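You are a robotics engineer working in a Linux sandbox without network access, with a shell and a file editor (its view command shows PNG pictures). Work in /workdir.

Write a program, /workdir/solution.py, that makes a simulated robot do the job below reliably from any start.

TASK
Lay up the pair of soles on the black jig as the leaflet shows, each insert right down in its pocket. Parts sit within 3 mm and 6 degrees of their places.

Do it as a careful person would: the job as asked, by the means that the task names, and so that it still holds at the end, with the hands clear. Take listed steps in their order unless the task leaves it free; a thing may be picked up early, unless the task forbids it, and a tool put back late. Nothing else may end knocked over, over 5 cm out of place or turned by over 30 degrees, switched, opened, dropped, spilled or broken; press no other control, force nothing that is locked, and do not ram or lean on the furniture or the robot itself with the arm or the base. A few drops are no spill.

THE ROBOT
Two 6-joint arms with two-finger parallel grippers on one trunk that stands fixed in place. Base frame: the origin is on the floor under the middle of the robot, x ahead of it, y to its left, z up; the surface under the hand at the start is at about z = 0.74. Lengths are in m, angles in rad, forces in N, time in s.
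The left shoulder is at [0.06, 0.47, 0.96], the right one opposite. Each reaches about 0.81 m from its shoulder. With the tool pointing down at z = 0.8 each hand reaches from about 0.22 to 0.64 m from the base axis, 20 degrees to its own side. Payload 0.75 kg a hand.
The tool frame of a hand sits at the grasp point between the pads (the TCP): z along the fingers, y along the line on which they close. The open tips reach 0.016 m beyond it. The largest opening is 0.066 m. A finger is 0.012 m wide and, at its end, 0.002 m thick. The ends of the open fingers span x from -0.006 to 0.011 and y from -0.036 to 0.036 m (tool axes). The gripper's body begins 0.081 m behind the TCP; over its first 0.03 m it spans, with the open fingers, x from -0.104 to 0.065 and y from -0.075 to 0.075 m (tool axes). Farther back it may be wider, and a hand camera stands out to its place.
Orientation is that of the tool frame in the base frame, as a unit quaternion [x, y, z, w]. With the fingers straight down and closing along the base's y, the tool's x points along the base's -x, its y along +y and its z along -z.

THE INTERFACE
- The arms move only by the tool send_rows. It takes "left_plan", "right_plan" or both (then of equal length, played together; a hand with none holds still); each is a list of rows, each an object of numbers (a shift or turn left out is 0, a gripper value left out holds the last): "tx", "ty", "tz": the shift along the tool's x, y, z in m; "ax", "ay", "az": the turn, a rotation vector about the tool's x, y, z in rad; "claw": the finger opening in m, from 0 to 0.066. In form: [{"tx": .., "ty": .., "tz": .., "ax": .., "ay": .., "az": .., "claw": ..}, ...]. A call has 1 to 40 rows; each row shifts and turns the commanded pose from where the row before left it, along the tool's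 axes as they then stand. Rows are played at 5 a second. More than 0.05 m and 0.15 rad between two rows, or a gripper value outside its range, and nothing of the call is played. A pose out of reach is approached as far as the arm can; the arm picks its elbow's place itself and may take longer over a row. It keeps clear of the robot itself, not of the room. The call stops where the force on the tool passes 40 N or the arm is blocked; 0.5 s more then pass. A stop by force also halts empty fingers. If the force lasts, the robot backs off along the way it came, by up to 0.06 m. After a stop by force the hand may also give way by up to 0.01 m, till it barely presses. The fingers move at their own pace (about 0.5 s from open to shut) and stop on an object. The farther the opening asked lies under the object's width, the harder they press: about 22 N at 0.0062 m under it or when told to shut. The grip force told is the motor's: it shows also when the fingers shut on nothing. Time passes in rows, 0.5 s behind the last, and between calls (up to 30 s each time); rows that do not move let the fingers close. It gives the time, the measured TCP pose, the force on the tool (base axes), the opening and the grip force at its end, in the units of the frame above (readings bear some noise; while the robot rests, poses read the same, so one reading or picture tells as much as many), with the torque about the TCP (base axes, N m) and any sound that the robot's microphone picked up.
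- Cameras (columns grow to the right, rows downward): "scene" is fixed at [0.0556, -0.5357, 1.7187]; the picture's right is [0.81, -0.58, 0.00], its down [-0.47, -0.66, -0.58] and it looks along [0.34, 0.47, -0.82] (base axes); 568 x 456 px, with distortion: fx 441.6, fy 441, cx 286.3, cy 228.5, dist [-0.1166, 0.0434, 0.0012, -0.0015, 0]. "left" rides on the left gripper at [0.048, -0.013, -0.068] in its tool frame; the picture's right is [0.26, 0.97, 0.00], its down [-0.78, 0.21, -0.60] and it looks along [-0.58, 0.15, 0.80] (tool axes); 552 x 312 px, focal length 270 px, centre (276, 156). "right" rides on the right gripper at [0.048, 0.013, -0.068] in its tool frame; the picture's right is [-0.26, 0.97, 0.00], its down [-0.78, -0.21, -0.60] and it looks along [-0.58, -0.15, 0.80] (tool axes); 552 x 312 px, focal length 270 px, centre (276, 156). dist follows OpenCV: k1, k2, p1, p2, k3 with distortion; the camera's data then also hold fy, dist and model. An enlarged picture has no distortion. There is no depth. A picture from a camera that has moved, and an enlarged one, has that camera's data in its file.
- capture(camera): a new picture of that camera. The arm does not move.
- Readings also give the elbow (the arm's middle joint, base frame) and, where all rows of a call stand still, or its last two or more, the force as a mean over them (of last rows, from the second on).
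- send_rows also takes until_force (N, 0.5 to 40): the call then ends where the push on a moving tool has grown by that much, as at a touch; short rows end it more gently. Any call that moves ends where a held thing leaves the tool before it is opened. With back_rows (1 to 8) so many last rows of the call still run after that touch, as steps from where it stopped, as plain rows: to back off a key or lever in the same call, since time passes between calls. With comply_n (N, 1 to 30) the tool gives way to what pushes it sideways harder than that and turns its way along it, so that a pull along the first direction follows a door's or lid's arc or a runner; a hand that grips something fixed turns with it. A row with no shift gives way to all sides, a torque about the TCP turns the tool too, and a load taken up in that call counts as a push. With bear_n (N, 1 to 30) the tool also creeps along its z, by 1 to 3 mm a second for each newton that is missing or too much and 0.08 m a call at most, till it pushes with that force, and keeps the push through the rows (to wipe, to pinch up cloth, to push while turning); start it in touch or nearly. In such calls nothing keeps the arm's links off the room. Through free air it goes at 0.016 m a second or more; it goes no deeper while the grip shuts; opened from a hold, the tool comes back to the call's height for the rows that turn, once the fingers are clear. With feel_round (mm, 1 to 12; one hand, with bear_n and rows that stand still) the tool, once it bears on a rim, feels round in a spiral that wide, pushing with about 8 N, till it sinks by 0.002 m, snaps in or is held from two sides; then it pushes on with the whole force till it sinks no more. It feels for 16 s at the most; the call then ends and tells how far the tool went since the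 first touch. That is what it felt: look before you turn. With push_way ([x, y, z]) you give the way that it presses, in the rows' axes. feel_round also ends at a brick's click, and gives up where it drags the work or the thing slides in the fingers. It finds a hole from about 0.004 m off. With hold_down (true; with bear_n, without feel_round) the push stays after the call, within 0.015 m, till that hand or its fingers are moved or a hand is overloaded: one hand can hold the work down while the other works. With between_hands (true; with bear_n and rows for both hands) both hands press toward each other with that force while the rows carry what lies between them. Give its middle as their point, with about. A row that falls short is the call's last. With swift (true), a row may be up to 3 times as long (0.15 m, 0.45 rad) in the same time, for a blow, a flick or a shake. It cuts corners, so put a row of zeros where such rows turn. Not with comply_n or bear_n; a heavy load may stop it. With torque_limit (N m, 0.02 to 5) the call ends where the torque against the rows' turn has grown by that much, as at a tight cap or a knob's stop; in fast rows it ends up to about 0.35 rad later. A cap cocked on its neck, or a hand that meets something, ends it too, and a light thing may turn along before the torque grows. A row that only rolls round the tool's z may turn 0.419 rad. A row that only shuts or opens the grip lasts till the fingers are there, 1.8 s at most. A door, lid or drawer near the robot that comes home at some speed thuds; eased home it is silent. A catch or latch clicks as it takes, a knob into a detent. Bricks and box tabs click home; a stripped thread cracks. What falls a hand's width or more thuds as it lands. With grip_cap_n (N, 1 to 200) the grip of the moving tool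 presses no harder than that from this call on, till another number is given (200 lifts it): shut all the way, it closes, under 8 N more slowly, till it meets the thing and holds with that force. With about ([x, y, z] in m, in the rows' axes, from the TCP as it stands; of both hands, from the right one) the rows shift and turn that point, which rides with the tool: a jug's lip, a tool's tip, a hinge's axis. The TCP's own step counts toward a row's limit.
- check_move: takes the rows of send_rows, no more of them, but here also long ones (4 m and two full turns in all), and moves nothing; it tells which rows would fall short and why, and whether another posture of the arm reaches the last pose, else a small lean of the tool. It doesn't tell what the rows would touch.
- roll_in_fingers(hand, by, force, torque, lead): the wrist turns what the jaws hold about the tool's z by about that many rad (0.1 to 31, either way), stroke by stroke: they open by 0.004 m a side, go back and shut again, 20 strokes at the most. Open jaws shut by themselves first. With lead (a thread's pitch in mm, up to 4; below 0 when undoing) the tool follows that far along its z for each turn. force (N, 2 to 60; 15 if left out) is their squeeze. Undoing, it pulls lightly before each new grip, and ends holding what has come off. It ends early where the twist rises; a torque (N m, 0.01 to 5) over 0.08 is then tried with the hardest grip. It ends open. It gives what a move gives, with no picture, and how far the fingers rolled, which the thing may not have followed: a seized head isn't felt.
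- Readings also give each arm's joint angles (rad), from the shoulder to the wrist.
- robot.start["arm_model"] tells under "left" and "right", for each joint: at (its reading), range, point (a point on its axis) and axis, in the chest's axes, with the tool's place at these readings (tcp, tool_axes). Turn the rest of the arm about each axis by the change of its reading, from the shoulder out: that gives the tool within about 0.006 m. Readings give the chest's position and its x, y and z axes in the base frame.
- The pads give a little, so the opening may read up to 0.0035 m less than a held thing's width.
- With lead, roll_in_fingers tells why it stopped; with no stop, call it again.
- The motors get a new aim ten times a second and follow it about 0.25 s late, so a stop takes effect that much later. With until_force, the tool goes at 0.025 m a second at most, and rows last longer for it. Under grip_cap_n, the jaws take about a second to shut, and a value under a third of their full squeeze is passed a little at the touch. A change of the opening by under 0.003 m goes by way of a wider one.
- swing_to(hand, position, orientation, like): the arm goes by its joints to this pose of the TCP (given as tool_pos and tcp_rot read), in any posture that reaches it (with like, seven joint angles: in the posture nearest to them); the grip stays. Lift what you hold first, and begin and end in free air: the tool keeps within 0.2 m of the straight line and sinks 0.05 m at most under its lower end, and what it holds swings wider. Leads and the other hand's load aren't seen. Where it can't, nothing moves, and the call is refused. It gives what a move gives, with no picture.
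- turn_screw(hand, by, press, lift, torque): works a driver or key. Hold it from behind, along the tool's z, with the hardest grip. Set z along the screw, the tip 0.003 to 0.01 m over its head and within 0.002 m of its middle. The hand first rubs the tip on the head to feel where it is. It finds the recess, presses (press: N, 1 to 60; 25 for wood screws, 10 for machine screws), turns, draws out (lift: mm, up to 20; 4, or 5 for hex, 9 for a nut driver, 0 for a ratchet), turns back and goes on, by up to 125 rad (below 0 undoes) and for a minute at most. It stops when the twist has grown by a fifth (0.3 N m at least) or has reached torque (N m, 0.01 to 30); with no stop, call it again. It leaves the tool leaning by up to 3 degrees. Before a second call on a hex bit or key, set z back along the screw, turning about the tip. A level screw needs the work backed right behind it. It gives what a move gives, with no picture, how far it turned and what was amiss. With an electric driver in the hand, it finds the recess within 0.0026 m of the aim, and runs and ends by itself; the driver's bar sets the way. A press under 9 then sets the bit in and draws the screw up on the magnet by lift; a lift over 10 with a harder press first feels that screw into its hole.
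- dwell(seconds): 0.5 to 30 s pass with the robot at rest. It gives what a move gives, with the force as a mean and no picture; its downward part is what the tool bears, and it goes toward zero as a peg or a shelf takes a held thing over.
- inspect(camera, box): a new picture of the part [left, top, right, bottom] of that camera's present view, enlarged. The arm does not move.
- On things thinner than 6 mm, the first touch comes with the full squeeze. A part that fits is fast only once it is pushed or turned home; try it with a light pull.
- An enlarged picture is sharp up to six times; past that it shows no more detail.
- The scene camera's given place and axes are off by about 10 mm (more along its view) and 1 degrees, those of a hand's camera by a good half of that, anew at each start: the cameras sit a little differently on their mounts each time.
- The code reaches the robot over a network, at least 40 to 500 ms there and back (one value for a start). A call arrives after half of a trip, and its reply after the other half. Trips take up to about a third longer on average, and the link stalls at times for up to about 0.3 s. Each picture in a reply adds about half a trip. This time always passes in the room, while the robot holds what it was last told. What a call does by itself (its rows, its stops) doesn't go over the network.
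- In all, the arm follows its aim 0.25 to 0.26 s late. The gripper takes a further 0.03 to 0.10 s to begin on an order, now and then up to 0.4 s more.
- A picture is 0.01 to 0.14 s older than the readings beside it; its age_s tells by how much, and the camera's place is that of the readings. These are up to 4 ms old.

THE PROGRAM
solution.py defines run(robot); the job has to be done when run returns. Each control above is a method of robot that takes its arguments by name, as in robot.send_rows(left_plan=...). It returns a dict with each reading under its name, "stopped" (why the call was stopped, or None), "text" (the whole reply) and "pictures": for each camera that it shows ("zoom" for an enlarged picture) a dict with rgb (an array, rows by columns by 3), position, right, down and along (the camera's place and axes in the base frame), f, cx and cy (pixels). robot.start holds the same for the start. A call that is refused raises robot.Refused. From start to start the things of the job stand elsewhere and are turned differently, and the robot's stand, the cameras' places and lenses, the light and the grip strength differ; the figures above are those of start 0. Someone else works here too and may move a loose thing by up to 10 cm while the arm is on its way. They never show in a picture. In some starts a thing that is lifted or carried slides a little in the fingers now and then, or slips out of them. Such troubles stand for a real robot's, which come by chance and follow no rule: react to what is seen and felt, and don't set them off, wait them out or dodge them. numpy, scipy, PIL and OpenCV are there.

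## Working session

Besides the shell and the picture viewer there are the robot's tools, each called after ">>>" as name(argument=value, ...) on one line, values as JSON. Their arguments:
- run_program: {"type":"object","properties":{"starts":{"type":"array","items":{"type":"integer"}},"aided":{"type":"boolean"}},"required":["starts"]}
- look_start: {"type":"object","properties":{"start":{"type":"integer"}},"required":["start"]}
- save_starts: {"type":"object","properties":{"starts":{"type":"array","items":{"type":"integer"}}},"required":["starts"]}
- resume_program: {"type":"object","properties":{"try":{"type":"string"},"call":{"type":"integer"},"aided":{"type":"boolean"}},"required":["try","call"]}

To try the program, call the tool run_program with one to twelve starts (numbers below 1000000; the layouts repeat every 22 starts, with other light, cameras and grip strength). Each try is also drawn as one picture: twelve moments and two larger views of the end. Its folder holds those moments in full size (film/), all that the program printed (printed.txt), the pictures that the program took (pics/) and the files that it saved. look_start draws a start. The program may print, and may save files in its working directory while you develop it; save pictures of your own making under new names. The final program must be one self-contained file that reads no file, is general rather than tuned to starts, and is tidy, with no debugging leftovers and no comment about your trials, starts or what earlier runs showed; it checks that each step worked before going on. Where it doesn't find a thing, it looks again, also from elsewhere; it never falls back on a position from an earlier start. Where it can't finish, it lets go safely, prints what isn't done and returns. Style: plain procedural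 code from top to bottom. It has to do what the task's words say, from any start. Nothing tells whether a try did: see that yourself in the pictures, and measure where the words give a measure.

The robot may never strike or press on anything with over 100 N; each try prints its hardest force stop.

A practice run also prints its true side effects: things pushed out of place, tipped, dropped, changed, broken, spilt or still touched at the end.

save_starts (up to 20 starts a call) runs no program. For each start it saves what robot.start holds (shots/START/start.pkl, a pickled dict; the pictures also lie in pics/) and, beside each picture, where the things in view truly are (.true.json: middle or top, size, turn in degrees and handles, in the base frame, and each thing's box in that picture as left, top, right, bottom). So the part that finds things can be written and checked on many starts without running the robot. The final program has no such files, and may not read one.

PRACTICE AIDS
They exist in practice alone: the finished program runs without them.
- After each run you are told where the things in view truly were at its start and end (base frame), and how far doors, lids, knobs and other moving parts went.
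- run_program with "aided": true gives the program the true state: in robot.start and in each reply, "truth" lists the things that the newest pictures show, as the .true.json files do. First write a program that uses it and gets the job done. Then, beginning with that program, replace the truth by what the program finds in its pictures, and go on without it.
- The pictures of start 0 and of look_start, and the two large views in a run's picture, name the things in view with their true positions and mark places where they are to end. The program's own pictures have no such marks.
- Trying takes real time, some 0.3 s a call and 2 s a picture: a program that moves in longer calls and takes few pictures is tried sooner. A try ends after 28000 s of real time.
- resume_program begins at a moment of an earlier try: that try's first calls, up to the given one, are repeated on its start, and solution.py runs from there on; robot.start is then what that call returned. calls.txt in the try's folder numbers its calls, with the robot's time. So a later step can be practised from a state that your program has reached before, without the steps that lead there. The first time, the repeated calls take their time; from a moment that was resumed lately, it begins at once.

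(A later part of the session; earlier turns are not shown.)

```bash
cd /workdir && ls && wc -l src/* && ls runs | tail -12 && cat runs/017_start0/notes.txt | head -150
```

```text
__pycache__
cal2.py
cal4.py
dev
jigfit.py
kin.py
mk.sh
mont.py
off.py
old
pics
runs
shape.py
shots
solution.py
src
src_v1
start0
t.py
t10.py
t11.py
t12.py
t13.py
t14.py
t15.py
t2.py
t3.py
t4.py
t5.py
t6.py
t7.py
t8.py
t9.py
tmp
vis0.py
  206 src/a_shapes.py
  154 src/b_arm.py
  176 src/c_vision.py
  120 src/d_calib.py
   44 src/dev_log.py
  169 src/e_world.py
  253 src/f_plan.py
  308 src/g_handle.py
   90 src/h_run.py
   40 src/x1.py
   40 src/x2.py
   59 src/x3.py
   50 src/x4.py
    1 src/x5.py
 1710 total
010_start0
010_start3
011_start0
012_start0
013_start0
014_start0
015_start0
016_start0
016_start4
017_start0
017_start1
017_start3
73.3 calibrated left 9 0.2141872698699434
73.3 fingertips left 1.0 [ 0.7063  1.1171 -0.2359  1.0188  0.0418 -1.6317]
150.4 calibrated right 9 0.20961167589564664
150.4 fingertips right 1.0 [-0.9273 -0.5955 -1.026   0.386   0.2401 -1.1391]
150.4 likeliest left outsole [0.7, 0.49, 0.3, 0.12] [0.5627 0.1578 0.7393]
150.4 likeliest right outsole [0.65, 0.3, 0.11, -0.01] [0.5227 0.3888 0.7392]
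150.4 likeliest left midsole [0.82, 0.58, 0.3, 0.16] [ 0.5308 -0.2778  0.74  ]
150.4 likeliest right midsole [0.85, 0.37, 0.3, 0.15] [ 0.5691 -0.4201  0.7392]
150.4 likeliest cushion [0.91, 0.86, 0.35, 0.35] [0.326 0.274 0.74 ]
150.4 likeliest shank [0.82, 0.73, 0.47, 0.45] [ 0.49   -0.0675  0.752 ]
150.4 likeliest pad [0.94, 0.81, 0.38, 0.32] [ 0.282 -0.26   0.74 ]
150.4 likeliest cushion [0.86, 0.35, 0.35, 0.3] [0.362 0.116 0.74 ]
150.4 likeliest shank [0.73, 0.47, 0.45, 0.43] [0.276 0.128 0.74 ]
150.4 likeliest pad [0.81, 0.38, 0.32, 0.3] [ 0.372 -0.25   0.74 ]
150.4 CHECKPOINT 68 ready
150.4 plan shank right cost 5.8 take 0.0 lean 0.42 False [ 0.35 -0.32  0.74] 3.14
182.7   look shank 1 fit 1.00 seen 0.71 wider 0.17 [ -2.1309  -0.4052  -0.267    0.0021 -15.7541 -20.1935] z 0.7517
185.1   look shank 2 fit 1.00 seen 1.71 wider -0.03 [ -0.1459  -0.003   -0.1184   0.      20.3991 -12.1977] z 0.7516
192.9   gripped [-0.4122 -0.946   0.3298] [-0.6852 -0.4336  0.3482] width 14.4 of 16.0
199.6   held fit 0.96 seen 0.58 wider 0.20 [-0.4038  0.7191  0.0432  0.     -5.4144  5.5208]
206.6   laid [ 1.1188  1.0437 -0.8584  2.5475  8.3641 -1.9539]
209.6 CHECKPOINT 88 right outsole
209.6 plan right outsole left cost 5.5 take 0.0 lean 0.52 False [0.452  0.0085 0.752 ] 1.57
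221.2   look right outsole 1 fit 0.78 seen 0.82 wider -0.00 [  1.2174  -1.3547  -2.6559 -54.4233  59.5896  13.8791] z 0.7365
223.7   look right outsole 2 fit 0.91 seen 1.43 wider -0.00 [ -0.8379   0.733    1.5925  48.0087 -58.6485 -10.595 ] z 0.7381
231.6   gripped [-0.8802  1.5703 -0.3671] [-1.2778  1.6967 -0.6905] width 57.3 of 56.4
240.9   held fit 0.92 seen 0.40 wider 0.00 [ 0.3642 -1.0301 -0.9516 -8.5045 -3.0592  5.0276]
248.0   laid [ 1.6484  0.1394 -0.7214  4.6232 -4.0814 -3.0071]
251.0 plan right outsole right cost 0.0 take 0.0 lean 0.42 True [ 0.4815 -0.1115  0.752 ] -0.01
268.2   look right outsole 1 fit 1.00 seen 0.40 wider 0.00 [ 1.8548 -1.0551  0.1252  8.3156 21.7963 12.7165] z 0.7521
270.4   look right outsole 2 fit 0.89 seen 1.00 wider -0.00 [-0.1026  0.2539  0.2378  0.4257 -8.1573  1.1936] z 0.7524
278.7   gripped [-1.291  -2.112  -2.1163] [-1.4953 -2.0948 -2.2882] width 57.0 of 56.4
291.7   held fit 0.94 seen 0.32 wider -0.00 [-1.049   1.1061 -0.0907 -1.3542  6.1145 -0.537 ]
291.7   seat fit 1.00 seen 0.08 [ 0.364   0.2957  0.0163  0.0386 -0.0126  0.0748]
294.4   held fit 0.96 seen 0.32 wider -0.00 [-0.1405  0.023  -0.1249  1.1477  0.6352 -0.0868]
294.4   seat fit 1.00 seen 0.15 [ 0.4239  0.37    0.0302  0.0547  0.0363 -0.0147]
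298.7   over [ 0.2941 -0.2516 12.3665  0.8084 -0.2248 -1.3709]
300.6   in [-0.4442  0.5968  2.2886 -2.5821 -3.1547  1.414 ] depth 0.0
301.8   in [-0.3733  0.7621  2.3881 -2.7285 -5.6754  1.3079] depth 0.0
303.0   in [-0.1885  0.8067  2.3919 -0.5026 -7.8496 -0.3527] depth 0.0
306.6   held fit 0.99 seen 0.32 wider -0.00 [  0.0648   0.1051   0.4276   3.3327 -12.0616   1.4542]
306.6   seat fit 0.98 seen 0.20 [ 0.4807  0.436   0.0513  0.0349  0.0917 -0.1846]
311.0   over [  0.1419  -1.0005  13.2837   5.6856 -12.3814  -7.6032]
312.8   in [ -0.0769   0.9669   2.8759   9.6391 -18.2378  -1.4069] depth 0.0
314.0   in [  0.0567   1.0492   2.8621  11.3193 -22.4933  -1.2141] depth 0.0
315.2   in [  0.0682   1.078    2.8647  11.7033 -22.4936  -3.1696] depth 0.0
322.6   look right outsole 2 fit 1.00 seen 1.11 wider 0.00 [  1.5444   0.0777   3.8283   8.6281 -20.3997  -0.5787] z 0.7559
322.6   CHECK right outsole right side 1.8 up 1.5 6.3 {'centre': [0.483, -0.11, 0.764], 'yaw': 0.0, 'tilt': 2, 'foot_top_z': [0.752, 0.777]}
322.6 plan right outsole right cost 0.0 take 0.0 lean 0.42 True [ 0.4815 -0.1115  0.752 ] -0.01
324.9   look right outsole 1 fit 0.99 seen 0.61 wider 0.00 [-0.2569  0.2781 -0.2481  3.6785 -3.145  -1.771 ] z 0.7556
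327.1   look right outsole 2 fit 0.98 seen 1.22 wider 0.00 [-0.045   0.0994 -0.5126 -0.3077  4.9882  1.4864] z 0.7551
335.4   gripped [-0.2051 -0.5354 -1.1913] [-1.0375  0.2537 -1.9798] width 57.1 of 56.4
339.3   held fit 0.94 seen 0.34 wider -0.00 [ -1.8114  -0.0704  -0.0478  -0.011  -19.1952   4.1774]
339.3   seat fit 1.00 seen 0.08 [ 0.1129  0.6224  0.0189 -0.0042 -0.0433  0.1784]
341.9   held fit 0.98 seen 0.34 wider -0.00 [-0.0278 -0.0103 -0.0011  1.3574  0.4327 -0.4089]
341.9   seat fit 0.96 seen 0.14 [-0.0242  0.5434 -0.0378 -0.0346 -0.1149  0.336 ]
346.4   over [ 0.7222 -0.2412 12.8856  9.4766 -9.3422 -1.4267]
348.2   in [ -0.2908   0.7837   1.5157   6.0297 -12.3465   1.3109] depth 0.0
354.6   look right outsole 2 fit 0.99 seen 1.14 wider 0.00 [ 1.1195 -0.1011  0.9107  3.3836  4.4077 -1.745 ] z 0.7529
354.6   CHECK right outsole right side 1.3 up 0.4 1.4 {'centre': [0.482, -0.111, 0.761], 'yaw': 0.0, 'tilt': 0, 'foot_top_z': [0.752, 0.771]}
354.6 CHECKPOINT 172 left outsole
354.6 plan left outsole left cost 0.0 take 0.0 lean 0.42 True [0.4824 0.0085 0.752 ] -0.01
360.9   look left outsole 1 fit 0.96 seen 0.59 wider -0.00 [0.3509 0.0934 0.6047 2.0333 4.1818 2.497 ] z 0.7399
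363.2   look left outsole 2 fit 0.97 seen 1.25 wider -0.00 [-0.1751 -0.1387 -0.482  -0.1774  6.0972 -2.1703] z 0.7394
371.4   gripped [-1.6468  0.2759 -1.1095] [-1.757  -0.4177 -0.8357] width 56.9 of 56.4
375.8   held fit 0.92 seen 0.39 wider -0.00 [  1.2011  -0.2238  -0.7092   0.605   31.1319 -14.2171]
375.8   seat fit 1.00 seen 0.16 [ 0.2429  0.1688 -0.0442  0.1102 -0.0656 -0.1179]
378.6   held fit 0.97 seen 0.39 wider -0.00 [-0.0002 -0.0859 -0.2468 -4.6046  3.5241 -1.1242]
378.6   seat fit 0.82 seen 0.30 [ 0.172   0.0736 -0.0736 -0.1512 -0.0009  0.0176]
382.9   over [ 0.6071  0.1959 14.0577 -1.7057 -5.9443 -1.648 ]
384.7   in [  0.5707  -1.7739   2.9182  -5.3264 -13.046   -5.1099] depth 0.0
385.9   in [  0.4592  -1.7763   2.0048  -5.3414 -12.9764  -5.135 ] depth 0.0
387.1   in [  0.4428  -1.8747   1.9834  -4.8979 -14.8082  -7.1743] depth 0.0
393.7   look left outsole 2 fit 1.00 seen 1.25 wider 0.00 [ -1.0303  -0.3911   0.4808 -11.0598  12.9152 -10.6227] z 0.7524
393.7   CHECK left outsole left side 1.6 up -1.1 2.0 {'centre': [0.48, 0.011, 0.761], 'yaw': -1.0, 'tilt': 0, 'foot_top_z': [0.752, 0.771]}
393.7 CHECKPOINT 200 right midsole
393.7 plan right midsole right cost 0.3 take 0.0 lean 0.10 True [ 0.4827 -0.1111  0.7562] -0.01
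403.5   look right midsole 1 fit 1.00 seen 0.55 wider -0.00 [ 0.1669 -0.0319  0.7221  1.3579  0.0115  3.4675] z 0.7399
405.9   look right midsole 2 fit 1.00 seen 1.25 wider -0.00 [ 0.1933  0.001  -0.2081  5.7578 -1.2606 -3.1795] z 0.7397
413.7   gripped [-1.6135 -0.1975 -0.8442] [-1.2243 -0.9169 -0.8684] width 49.8 of 49.2
418.8   held fit 0.88 seen 0.55 wider -0.00 [ 1.073  -1.0968  0.272  -0.6301 -8.6734  6.5953]
418.8   seat fit 1.00 seen 0.09 [ 0.0426 -0.0566 -0.0057 -0.0075  0.0001 -0.0408]
421.5   held fit 0.95 seen 0.55 wider -0.00 [-0.0536  0.0151  0.0954  0.3038  1.6008  0.5716]
421.5   seat fit 1.00 seen 0.09 [ 0.0448 -0.0012 -0.0044 -0.0077  0.0011 -0.0475]
425.8   over [-0.0938  1.1086 15.4186  3.5346 -1.2138  0.9251]
427.6   in [ 0.3811 -0.0502  3.0721  3.117  -1.484  -3.9513] depth 1.8
428.8   in [ 0.5311 -0.0686  3.0176  2.9885 -3.4967 -4.0294] depth 1.8
430.0   in [ 0.5311 -0.0686  3.0176  2.9885 -3.4967 -4.0294] depth 1.8
436.8   look right midsole 2 fit 0.99 seen 1.40 wider -0.00 [-0.6138  0.2551  0.0951 -6.5451 -3.4928  0.5496] z 0.7563
436.8   CHECK right midsole right side 0.8 up -0.4 0.6 {'centre': [0.482, -0.11, 0.768], 'yaw': 0.0, 'tilt': 0, 'foot_top_z': [0.756, 0.779]}
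436.8 CHECKPOINT 228 left midsole
436.8 plan left midsole right cost 5.1 take 0.0 lean 0.10 False [ 0.53 -0.26  0.74] -0.26
441.1   look left midsole 1 fit 1.00 seen 0.38 wider 0.00 [  0.5061  -1.089    0.7356   5.029  -14.8256  -6.0764] z 0.7407
443.3   look left midsole 2 fit 1.00 seen 0.88 wider -0.00 [-0.3629 -0.1552 -0.5183 -0.2276  8.2794 -3.6649] z 0.7402
452.4   gripped [-1.0357 -0.0656 -0.2667] [-1.1372 -0.2629 -0.4676] width 50.3 of 49.2
461.2   held fit 0.83 seen 0.51 wider -0.00 [-0.2116  0.5907  0.4027  6.7277 -3.5247 -4.6963]
468.1   laid [ 0.5469 -0.5855  0.5868 -2.9646 -0.8491 -6.5649]
470.9 plan left midsole right cost 0.1 take 0.0 lean 0.52 True [0.4816 0.0082 0.7557] -0.02
473.5   look left midsole 1 fit 0.99 seen 0.71 wider -0.00 [ 1.5001 -0.5949 -0.2877  0.8935 -4.3365  0.4478] z 0.7397
475.9   look left midsole 2 fit 1.00 seen 1.29 wider -0.00 [-0.2678  0.3045 -0.3472  3.181   3.5303  0.685 ] z 0.7394
482.6   blocked [2.4277 2.874  1.2692]
484.7 plan left midsole right cost 1.3 take 1.0 lean 0.61 True [0.4816 0.0082 0.7557] -0.02
486.7   look left midsole 1 fit 0.99 seen 0.75 wider -0.00 [ 0.1524 -0.0371  0.3944  2.4584 -4.9469 -0.7327] z 0.7398
489.1   look left midsole 2 fit 1.00 seen 1.35 wider -0.00 [0.0059 0.0744 0.0327 3.9908 2.1124 0.8223] z 0.7398
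497.0   gripped [-0.652  -2.5823 -1.469 ] [ 0.4737 -1.035  -1.2491] width 49.7 of 49.2
501.8   held fit 0.89 seen 0.36 wider -0.00 [ -0.1555   0.6529   0.4776  22.4026 -11.8804  16.6937]
501.8   seat fit 1.00 seen 0.21 [ 0.6384  1.3612  0.0511  0.0471 -0.1656  0.7089]
504.9   held fit 0.91 seen 0.36 wider -0.00 [ 0.0687 -0.0666  0.1709  2.1262 -4.809  -1.5796]
504.9   seat fit 0.91 seen 0.24 [ 0.0044 -0.0623  0.0509  0.0573 -0.1508  0.4924]
509.2   over [-0.7447  0.6994 15.822   4.0986  3.0526 -1.4681]
511.0   in [-0.481   1.0732  4.5918  0.8511 -2.173   0.9316] depth 2.3
512.2   in [-0.1868  1.9235  4.5746  1.5493 -6.7658  5.1828] depth 2.3
513.4   in [ -0.0302   1.9393   4.3271   3.4148 -10.8039   5.5039] depth 2.3
520.8   look left midsole 2 fit 1.00 seen 1.52 wider 0.00 [  1.1487   0.6151  -0.0017  33.9718 -13.222    4.7733] z 0.7558
520.8   CHECK left midsole left side 1.3 up -2.1 2.0 {'centre': [0.482, 0.012, 0.768], 'yaw': 0.0, 'tilt': 0, 'foot_top_z': [0.756, 0.779]}
520.8 CHECKPOINT 286 right cushion
520.8 plan cushion right cost 0.0 take 0.0 lean 0.52 True [ 0.4019 -0.1126  0.7673] -0.01
523.9   look cushion 1 fit 1.00 seen 1.00 wider 0.07 [ 0.3506  1.3297  1.7752  0.     -0.     -0.    ] z 0.7418
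526.1   look cushion 2 fit 1.00 seen 2.00 wider 0.06 [ 0.2848  0.6052 -2.1905  0.     -0.      0.    ] z 0.7396
534.2   gripped [-0.777  -1.5395 -1.5664] [-0.7679 -0.0659 -1.4021] width 32.4 of 34.0
539.4   held fit 0.97 seen 0.69 wider -0.03 [-0.4741  0.5163 -0.0198 -0.     -0.     -0.    ]
539.4   seat fit 1.00 seen 0.20 [ 0.2737  0.3359  0.0079  0.0062  0.0098 -0.0531]
541.8   held fit 1.00 seen 0.69 wider -0.03 [-0.0183  0.1719 -0.0254  0.     -0.     -0.    ]
541.8   seat fit 0.97 seen 0.33 [-0.0958 -0.0738  0.0373  0.0075  0.0279  0.0767]
546.2   over [-0.2122  0.1753 13.1366  3.2687 -1.9121  1.7381]
547.6   in [-0.7896  0.6879  6.862   4.9869 -2.8949  1.8316] depth 6.4
557.1   pressed [ 0.8974  1.8717 -0.6343]
562.2   seat fit 0.99 seen 0.78 [ 0.1947  0.0612 -0.0312 -0.0226 -0.0307 -1.1484]
562.2   look cushion 2 fit 1.00 seen 1.83 wider -0.30 [ 0.4024  0.8328 -0.352  -0.      0.      0.    ] z 0.7670
562.2   CHECK cushion right side 0.8 up -0.3 -0.3 {'centre': [0.402, -0.111, 0.773], 'yaw': 22.0, 'tilt': 0, 'foot_top_z': [0.767, 0.779]}
562.2 CHECKPOINT 315 left cushion
562.2 plan cushion left cost 0.0 take 0.0 lean 0.42 True [0.4032 0.0132 0.7668] -0.01
569.2   look cushion 1 fit 1.00 seen 1.00 wider -0.04 [-1.0169  0.9212 -1.1387 -0.      0.      0.    ] z 0.7389
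571.6   look cushion 2 fit 1.00 seen 2.00 wider -0.13 [-0.0789  0.2204  0.5093 -0.      0.     -0.    ] z 0.7394
579.8   gripped [-0.493   1.0344 -1.0676] [-0.2504  0.7922 -1.1395] width 32.1 of 34.0
585.3   held fit 1.00 seen 0.69 wider -0.02 [ 0.4994  0.6307 -0.0221  0.      0.      0.    ]
585.3   seat fit 1.00 seen 0.33 [ 0.1657 -0.4999  0.0531 -0.0497  0.0674  0.3422]
587.8   held fit 1.00 seen 0.69 wider -0.07 [ 0.0148 -0.0523 -0.0486  0.     -0.      0.    ]
587.8   seat fit 1.00 seen 0.59 [ 0.0171  0.0185  0.0391 -0.048   0.0281  0.347 ]
592.3   over [-0.3492  0.2777 13.107  -4.8423 -1.0875  0.8298]
593.7   in [ 0.9421 -0.6178  7.3466 -7.4643 -6.6463  2.0741] depth 6.3
602.3   pressed [-0.4696  0.376   0.0961]
607.7   seat fit 0.99 seen 0.82 [-0.5142 -0.1658 -0.0465 -0.029  -0.0878 -0.3495]
607.7   look cushion 2 fit 1.00 seen 1.79 wider -0.24 [-0.1588  0.4    -0.1536 -0.      0.      0.    ] z 0.7667
607.7   CHECK cushion left side 0.7 up -0.1 -0.1 {'centre': [0.402, 0.014, 0.773], 'yaw': -129.0, 'tilt': 0, 'foot_top_z': [0.767, 0.779]}
607.7 CHECKPOINT 345 right shank
607.7 plan shank right cost 0.0 take 0.0 lean 0.42 True [ 0.4639 -0.1186  0.7698] -0.01
618.0   look shank 1 fit 1.00 seen 1.00 wider -0.23 [ 0.5798 -0.4151 -2.1758 -0.     -4.3301 -4.9618] z 0.7378
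620.4   look shank 2 fit 1.00 seen 2.00 wider -0.19 [-0.1487  0.1245  0.8726 -0.     -5.3225  0.8533] z 0.7387
628.2   gripped [-0.5149  0.1578 -0.3782] [-0.5993  0.4639 -0.4724] width 14.9 of 16.0
```

```bash
cd /workdir && cat src/a_shapes.py src/b_arm.py
```

```text
"""Lay up a pair of soles on the jig: outsoles, midsoles, cushions, shanks, pads.

The hand cameras find the jig and the parts by their edges. The jig's printed outlines
calibrate the arms. Poses are 4 x 4 matrices; lengths are in m, angles in rad.
"""
import itertools

import cv2
import numpy as np
from scipy import interpolate, ndimage, optimize
from scipy.spatial.transform import Rotation

MM = 0.001
TABLE = 0.74
OPEN = 0.066
HANDS = ("left", "right")


# ---------------------------------------------------------------- poses

def pose(position=(0, 0, 0), turn=(0, 0, 0)):
    matrix = np.eye(4)
    matrix[:3, :3] = Rotation.from_rotvec(turn).as_matrix()
    matrix[:3, 3] = position
    return matrix


def spin(axis, angle):
    """Poses that turn about the x, y or z axis (0, 1, 2), for one angle or many."""
    matrix = np.tile(np.eye(4), np.shape(angle) + (1, 1))
    i, j = (axis + 1) % 3, (axis + 2) % 3
    matrix[..., i, i] = matrix[..., j, j] = np.cos(angle)
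    matrix[..., j, i] = np.sin(angle)
    matrix[..., i, j] = -np.sin(angle)
    return matrix


def inverse(matrix):
    return np.linalg.inv(matrix)


def apply(matrix, points):
    return points @ np.swapaxes(matrix[..., :3, :3], -1, -2) + matrix[..., None, :3, 3]


def between(first, second):
    """Shift and turn that lead from one pose to another, in the axes of the first."""
    step = inverse(first) @ second
    turn = Rotation.from_matrix(step[..., :3, :3]).as_rotvec()
    return np.concatenate([step[..., :3, 3], turn], axis=-1)


def raised(matrix, height):
    return pose((0, 0, height)) @ matrix


def yaw_of(matrix):
    return np.arctan2(matrix[1, 0], matrix[0, 0])


def flat(matrix, height):
    """The same place and heading, lying level at this height."""
    return pose((*matrix[:2, 3], height), (0, 0, yaw_of(matrix)))


def wrapped(angle):
    return (angle + np.pi) % (2 * np.pi) - np.pi


def length(vectors):
    return np.linalg.norm(vectors, axis=-1)


# ---------------------------------------------------------------- the shapes of the things
# Each thing has its origin in the middle of its underside. Soles point along x.

RIGHT_MIDSOLE = MM * np.array([
    (-110.8, -1.8), (-108.9, -12.2), (-103.4, -21.2), (-94.9, -27.6), (-84.8, -30.6),
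    (-74.2, -31.1), (-63.5, -31.3), (-52.9, -31.6), (-42.3, -31.9), (-31.7, -32.3),
    (-21.1, -33.0), (-10.5, -34.2), (0.0, -35.4), (10.6, -36.5), (21.2, -37.1), (31.8, -37.7),
    (42.5, -38.0), (53.1, -37.5), (63.4, -35.2), (73.4, -31.5), (83.0, -26.9), (91.9, -21.2),
    (100.0, -14.2), (106.4, -5.8), (109.9, 4.2), (107.4, 14.4), (100.1, 22.1), (91.0, 27.5),
    (81.1, 31.3), (70.8, 34.0), (60.3, 35.7), (49.7, 36.4), (39.2, 35.7), (29.1, 32.2),
    (19.3, 28.2), (9.2, 24.9), (-1.0, 21.8), (-11.2, 18.9), (-21.6, 17.0), (-32.3, 16.8),
    (-42.8, 18.4), (-53.0, 21.1), (-63.3, 23.9), (-73.7, 26.0), (-84.3, 26.3), (-94.6, 23.7),
    (-103.1, 17.5), (-108.8, 8.6)])
RIM_PROFILE = MM * np.array([
    (-115, -70, -50, -30, -10, 20, 50, 80, 100, 115),
    (16.6, 16.3, 15.5, 13.7, 12.3, 11.1, 10.6, 10.9, 12.3, 15.2)])
RIGHT_PINS = MM * np.array([
    (111, -12), (111, 21), (53.5, -47.5), (53.5, 45),
    (-88, -40.5), (-88, 34.5), (-115.5, -22.5), (-115.5, 17)])
JIG_SIZE = MM * np.array((269.6, 249.8, 12))
NEST_SPACING, PIN_HEIGHT, OUTSOLE_FLOOR = 120 * MM, 10 * MM, 3.3 * MM
FEET = {"right": 1, "left": -1}
# Length, width, corner radius and height of each insert; its pocket's middle and floor.
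INSERTS = {"cushion": MM * np.array((34, 34, 17, 12)),
           "shank": MM * np.array((60, 16, 6.3, 6)),
           "pad": MM * np.array((36, 46, 12.3, 9))}
POCKETS = {"cushion": MM * np.array((-80.2, -2.4, 11)),
           "shank": MM * np.array((-18.5, -8.1, 13.5)),
           "pad": MM * np.array((50.1, -0.9, 7.5))}
# Weights on red, green and blue that come out higher on a thing than next to it.
BRIGHT, DARK = (0.3, 0.2, 0.5), (-0.4, -0.4, -0.2)
BLUE, GREEN, ORANGE = (-0.5, 0, 0.5), (-0.5, 0.7, -0.2), (0.5, 0, -0.5)


def normals(outline):
    along = np.roll(outline, -1, axis=0) - np.roll(outline, 1, axis=0)
    return along[:, ::-1] * (1, -1) / length(along)[:, None]


def sole_outline(foot, margin):
    """The outline of a midsole, counterclockwise and grown by a margin."""
    points = np.vstack([RIGHT_MIDSOLE, RIGHT_MIDSOLE[:1]]) * (1, FEET[foot])
    curve = interpolate.CubicSpline(np.linspace(0, 1, len(points)), points, bc_type="periodic")
    outline = curve(np.arange(120) / 120)[::FEET[foot]]
    return outline + margin * normals(outline)


def rounded_outline(long, wide, radius, margin=0, count=48):
    angle = np.linspace(0, 2 * np.pi, 400) + 1e-6
    way = np.c_[np.cos(angle), np.sin(angle)]
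    points = np.sign(way) * (long / 2 - radius, wide / 2 - radius) + (radius + margin) * way
    run = np.r_[0, np.cumsum(length(np.diff(points, axis=0)))]
    return interpolate.interp1d(run, points, axis=0)(np.arange(count) * run[-1] / count)


def midsole_top(x):
    return 17.6 * MM - 0.0481 * x


def rim_top(x):
    return np.interp(x, *RIM_PROFILE)


def ring(outline, top, colour, bottom=None, hole=False, line=False):
    """Edge points. With a bottom it is a wall's silhouette, with line a printed line."""
    ones = np.ones(len(outline))
    return {"top": np.c_[outline, top * ones],
            "bottom": np.c_[outline, (top if bottom is None else bottom) * ones],
            "along": np.cross((0, 0, -1 if hole else 1), np.c_[normals(outline), 0 * ones]),
            "colour": np.outer(ones, colour), "line": line * ones > 0}


def shape(outline, height, rings, turns=1, blur=1.2):
    """A thing that looks the same in so many headings, with edges true to so many pixels."""
    edges = {key: np.concatenate([each[key] for each in rings]) for key in rings[0]}
    return dict(edges, outline=outline, height=height * np.ones(len(outline)), turns=turns,
                blur=blur)


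def outsole_shape(foot):
    outer, inner = sole_outline(foot, 3.6 * MM), sole_outline(foot, 0.45 * MM)
    top = rim_top(outer[:, 0])
    return shape(outer, top + 1.5 * MM, [ring(outer, top + 0.4 * MM, BLUE),
                                         ring(inner, top - 0.4 * MM, BLUE, hole=True)])


def midsole_shape(foot, pockets=tuple(POCKETS)):
    outline = sole_outline(foot, 0)
    top = midsole_top(outline[:, 0])
    rings = [ring(outline, top - 0.8 * MM, BRIGHT)]
    for kind in pockets:
        rim = rounded_outline(*INSERTS[kind][:3], margin=0.47 * MM, count=40)
        rim = rim + POCKETS[kind][:2] * (1, FEET[foot])
        rings.append(ring(rim, midsole_top(rim[:, 0]), BRIGHT, hole=True))
    return shape(outline, top, rings)


def insert_shape(kind, colour, bevel=False):
    """An insert by the outer edge of the bevel round its top, or by the inner one."""
    *size, height = INSERTS[kind]
    margin, below = (-1 * MM, 0) if bevel else (-0.2 * MM, 1 * MM)
    edge = ring(rounded_outline(*size, margin=margin), height - below, colour)
    return shape(rounded_outline(*size), height, [edge], 24 if kind == "cushion" else 2, blur=1.8)


def jig_shape():
    board = rounded_outline(*JIG_SIZE[:2], 4 * MM, count=80) - (0.4 * MM, 0)
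    rings = [ring(sole_outline(foot, 2.4 * MM) - (0, side * NEST_SPACING / 2), JIG_SIZE[2],
                  BRIGHT, line=True) for foot, side in FEET.items()]
    rings.append(ring(board, JIG_SIZE[2] - 1.7 * MM, DARK, bottom=1.7 * MM))
    return shape(board, JIG_SIZE[2], rings)


def fingertips_shape():
    """Three edges of each open fingertip, in the tool frame."""
    ends = MM * np.array([((8.82, 3.59, 12.86), (11.98, 9.3, -1.58)),
                          ((1, 0, 15.75), (7, 0, 15.75)),
                          ((-9.51, 2.21, -7.35), (-2.63, 0.33, 12.29))]) + (0, OPEN / 2, 0)
    ends = np.concatenate([ends[:, ::-1], ends * (1, -1, 1)])
    points = np.concatenate([np.linspace(*pair, 8) for pair in ends])
    return {"top": points, "bottom": points, "along": np.repeat(np.diff(ends, axis=1)[:, 0], 8, 0),
            "colour": np.tile(DARK, (48, 1)), "line": np.zeros(48, bool), "blur": 1.2}


SHAPES = {"jig": jig_shape(),
          "left outsole": outsole_shape("left"), "right outsole": outsole_shape("right"),
          "left midsole": midsole_shape("left"), "right midsole": midsole_shape("right"),
          "cushion": insert_shape("cushion", GREEN),
          "shank": insert_shape("shank", DARK),
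          "pad": insert_shape("pad", ORANGE)}
SHANK_ON_DARK = insert_shape("shank", BRIGHT, bevel=True)


# ---------------------------------------------------------------- the arms
# Joints: waist, shoulder, elbow, forearm roll, wrist pitch, wrist roll; all are zero with
# the arm stretched out ahead. "joints" are the angles as the robot reads them.

UPPER_ARM, FOREARM, WRIST = 0.3059, 0.3, 0.1997
LOWEST = np.array((-2.2, -2.6, 0.42, -2.4, 0.22, -3.02))
HIGHEST = np.array((2.2, -0.18, 2.6, 2.4, 2.12, 3.02))
WRIST_TO_TOOL = pose((WRIST, 0, 0)) @ spin(1, np.pi / 2)
# An arm's errors: joint offsets, sag under gravity, joint gains, and shifts and turns of the
# camera on the hand and of the arm against the bench.
OFFSET, SAG, GAIN, MOUNT, STAND = (slice(i, i + 6) for i in range(0, 30, 6))
ERROR_SPREAD = np.repeat((0.04, 0.002, 0.008, 0.006, 0.008, 0.012, 0.012, 1e-4),
                         (6, 6, 6, 3, 3, 3, 2, 1))
BENCH_MIDDLE = pose((0.5, 0, TABLE))

arms = {}
world = {}


def links(hand, joints):
    """The frames of the six joints and of the tool."""
    frame, frames = pose(arms[hand]["shoulder"]), []
    for i, (axis, reach) in enumerate(zip((2, 1, 1, 0, 1, 0), (0, 0, UPPER_ARM, 0, FOREARM, 0))):
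        frame = frame @ pose((reach, 0, 0)) @ spin(axis, joints[..., i])
        frames.append(frame)
    return frames + [frame @ WRIST_TO_TOOL]


def joint_angles(hand, tool):
    """Inverse kinematics. Out of reach, the elbow comes out straight."""
    wrist = tool[..., :3, 3] - WRIST * tool[..., :3, 2] - arms[hand]["shoulder"]
    waist = np.arctan2(wrist[..., 1], wrist[..., 0])
    cosine = (length(wrist) ** 2 - UPPER_ARM ** 2 - FOREARM ** 2) / (2 * UPPER_ARM * FOREARM)
    elbow = np.arccos(np.clip(cosine, -1, 1))
    shoulder = -np.arctan2(wrist[..., 2], length(wrist[..., :2])) - np.arctan2(
        FOREARM * np.sin(elbow), UPPER_ARM + FOREARM * np.cos(elbow))
    rest = spin(1, -shoulder - elbow) @ spin(2, -waist) @ tool @ inverse(WRIST_TO_TOOL)
    return np.stack([waist, shoulder, elbow, np.arctan2(rest[..., 1, 0], -rest[..., 2, 0]),
                     np.arccos(np.clip(rest[..., 0, 0], -1, 1)),
                     np.arctan2(rest[..., 0, 1], rest[..., 0, 2])], axis=-1)


def joint_errors(hand, joints, errors):
    """How far the joints truly stand from their readings."""
    frames = links(hand, joints)
    weights = ((1, 8, (0.21, 0, 0, 1)), (3, 7, (0.19, 0, 0, 1)), (6, 9, (-0.015, 0, -0.1, 1)))
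    torque = np.zeros(np.shape(joints))
    for i, axis in enumerate((2, 1, 1, 0, 1, 0)):
        for link, weight, middle in weights:
            if link >= i:
                lever = (frames[link] @ middle - frames[i][..., 3])[..., :3]
                torque[..., i] += np.sum(
                    frames[i][..., :3, axis] * np.cross(lever, (0, 0, -weight)), axis=-1)
    usual = (-1.6 * arms[hand]["shoulder"][1], -0.7, 0.9, 0, 1.1, 0)
    return errors[OFFSET] + errors[SAG] * torque + errors[GAIN] * (joints - usual)


def stand(errors):
    return BENCH_MIDDLE @ pose(errors[STAND][:3], errors[STAND][3:]) @ inverse(BENCH_MIDDLE)


def hand_pose(hand, joints, errors):
    return stand(errors) @ links(hand, joints + joint_errors(hand, joints, errors))[-1]


def tool_pose(hand, joints=None):
    """Where the tool truly is."""
    arm = arms[hand]
    return hand_pose(hand, arm["joints"] if joints is None else joints, arm["errors"]) @ arm["tips"]


def camera_pose(hand, joints, errors):
    mount = arms[hand]["mount"] @ pose(errors[MOUNT][:3], errors[MOUNT][3:])
    return hand_pose(hand, joints, errors) @ mount


def joints_for(hand, tool, exact=True):
    """The readings at which the tool truly has this pose."""
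    errors = arms[hand]["errors"]
    true = joint_angles(hand, inverse(stand(errors)) @ tool @ inverse(arms[hand]["tips"]))
    joints = true - errors[OFFSET]
    for _ in range(2 * exact):
        joints = true - joint_errors(hand, joints, errors)
    joints[..., 2] = np.where(true[..., 2] > 0.3, joints[..., 2], 0)
    return wrapped(joints)


def allowed(joints, margin=0):
    return np.all((joints > LOWEST + margin) & (joints < HIGHEST - margin), axis=-1)


def pointing(heading, lean, camera_ahead):
    """Fingers that point down and lean toward a heading, closing across it."""
    return spin(2, heading) @ spin(1, np.pi - lean) @ spin(2, np.pi * camera_ahead)


def frame_of(axes, position):
    matrix = pose(position)
    matrix[:3, :3] = Rotation.from_matrix(np.transpose(axes)).as_matrix()
    return matrix


def given_camera(shot):
    return frame_of([shot["right"], shot["down"], shot["along"]], shot["position"])


def set_up_arms(robot):
    world["robot"] = robot
    chest = np.round(robot.start["chest position"], 3)
    for hand in HANDS:
        model = robot.start["arm_model"][hand]
        tool = frame_of(model["tool_axes"], chest + model["tcp"])
        arms[hand] = {"shoulder": chest + model["point"][1], "errors": np.zeros(30),
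                      "mount": inverse(tool) @ given_camera(robot.start["pictures"][hand]),
                      "width": robot.start[hand + "_width"], "load": None, "tips": np.eye(4)}
        arms[hand]["joints"] = arms[hand]["aim"] = joint_angles(hand, tool)


def send(hand, rows, **options):
    """Play rows and note where the hand has got to. Tells whether they all ran."""
    arm = arms[hand]
    reply = world["robot"].send_rows(**{hand + "_plan": rows}, **options)
    tool = pose(reply[hand + "_tool_pos"], Rotation.from_quat(reply[hand + "_tcp_rot"]).as_rotvec())
    arm["joints"], arm["width"] = joint_angles(hand, tool), reply[hand + "_width"]
    ran = not reply["stopped"] and "short" not in reply["text"]
    if not ran:
        arm["aim"] = arm["joints"]
    return ran


def move(hand, legs, rest=4, claw=None, **options):
    """Follow legs of (joint waypoints, share of full speed), then rest for some rows."""
    arm = arms[hand]
    aims = [arm["aim"]]
    for waypoints, pace in legs:
        path = np.concatenate([np.linspace(a, b, 12)
                               for a, b in zip([aims[-1], *waypoints], waypoints)])
        tools = links(hand, path)[-1]
        steps = between(tools[:-1], tools[1:])
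        rows = np.max([length(steps[:, :3]) / 0.044, length(steps[:, 3:]) / 0.135,
                       np.abs(np.diff(path, axis=0)).max(axis=1) / 0.2], axis=0)
        run = np.r_[0, np.cumsum(rows / pace + 1e-9)]
        stops = np.linspace(0, run[-1], int(np.ceil(run[-1])) + 1)[1:]
        aims.extend(interpolate.interp1d(run, path, axis=0)(stops))
    aims.extend([aims[-1]] * rest)
    tools = links(hand, np.array(aims))[-1]
    rows = [dict(zip(("tx", "ty", "tz", "ax", "ay", "az"), step.tolist()))
            for step in between(tools[:-1], tools[1:])]
    if claw is not None:
        rows[0]["claw"] = float(claw)
    arm["aim"] = aims[-1]
    return all(send(hand, rows[i:i + 40], **options) for i in range(0, len(rows), 40))
```

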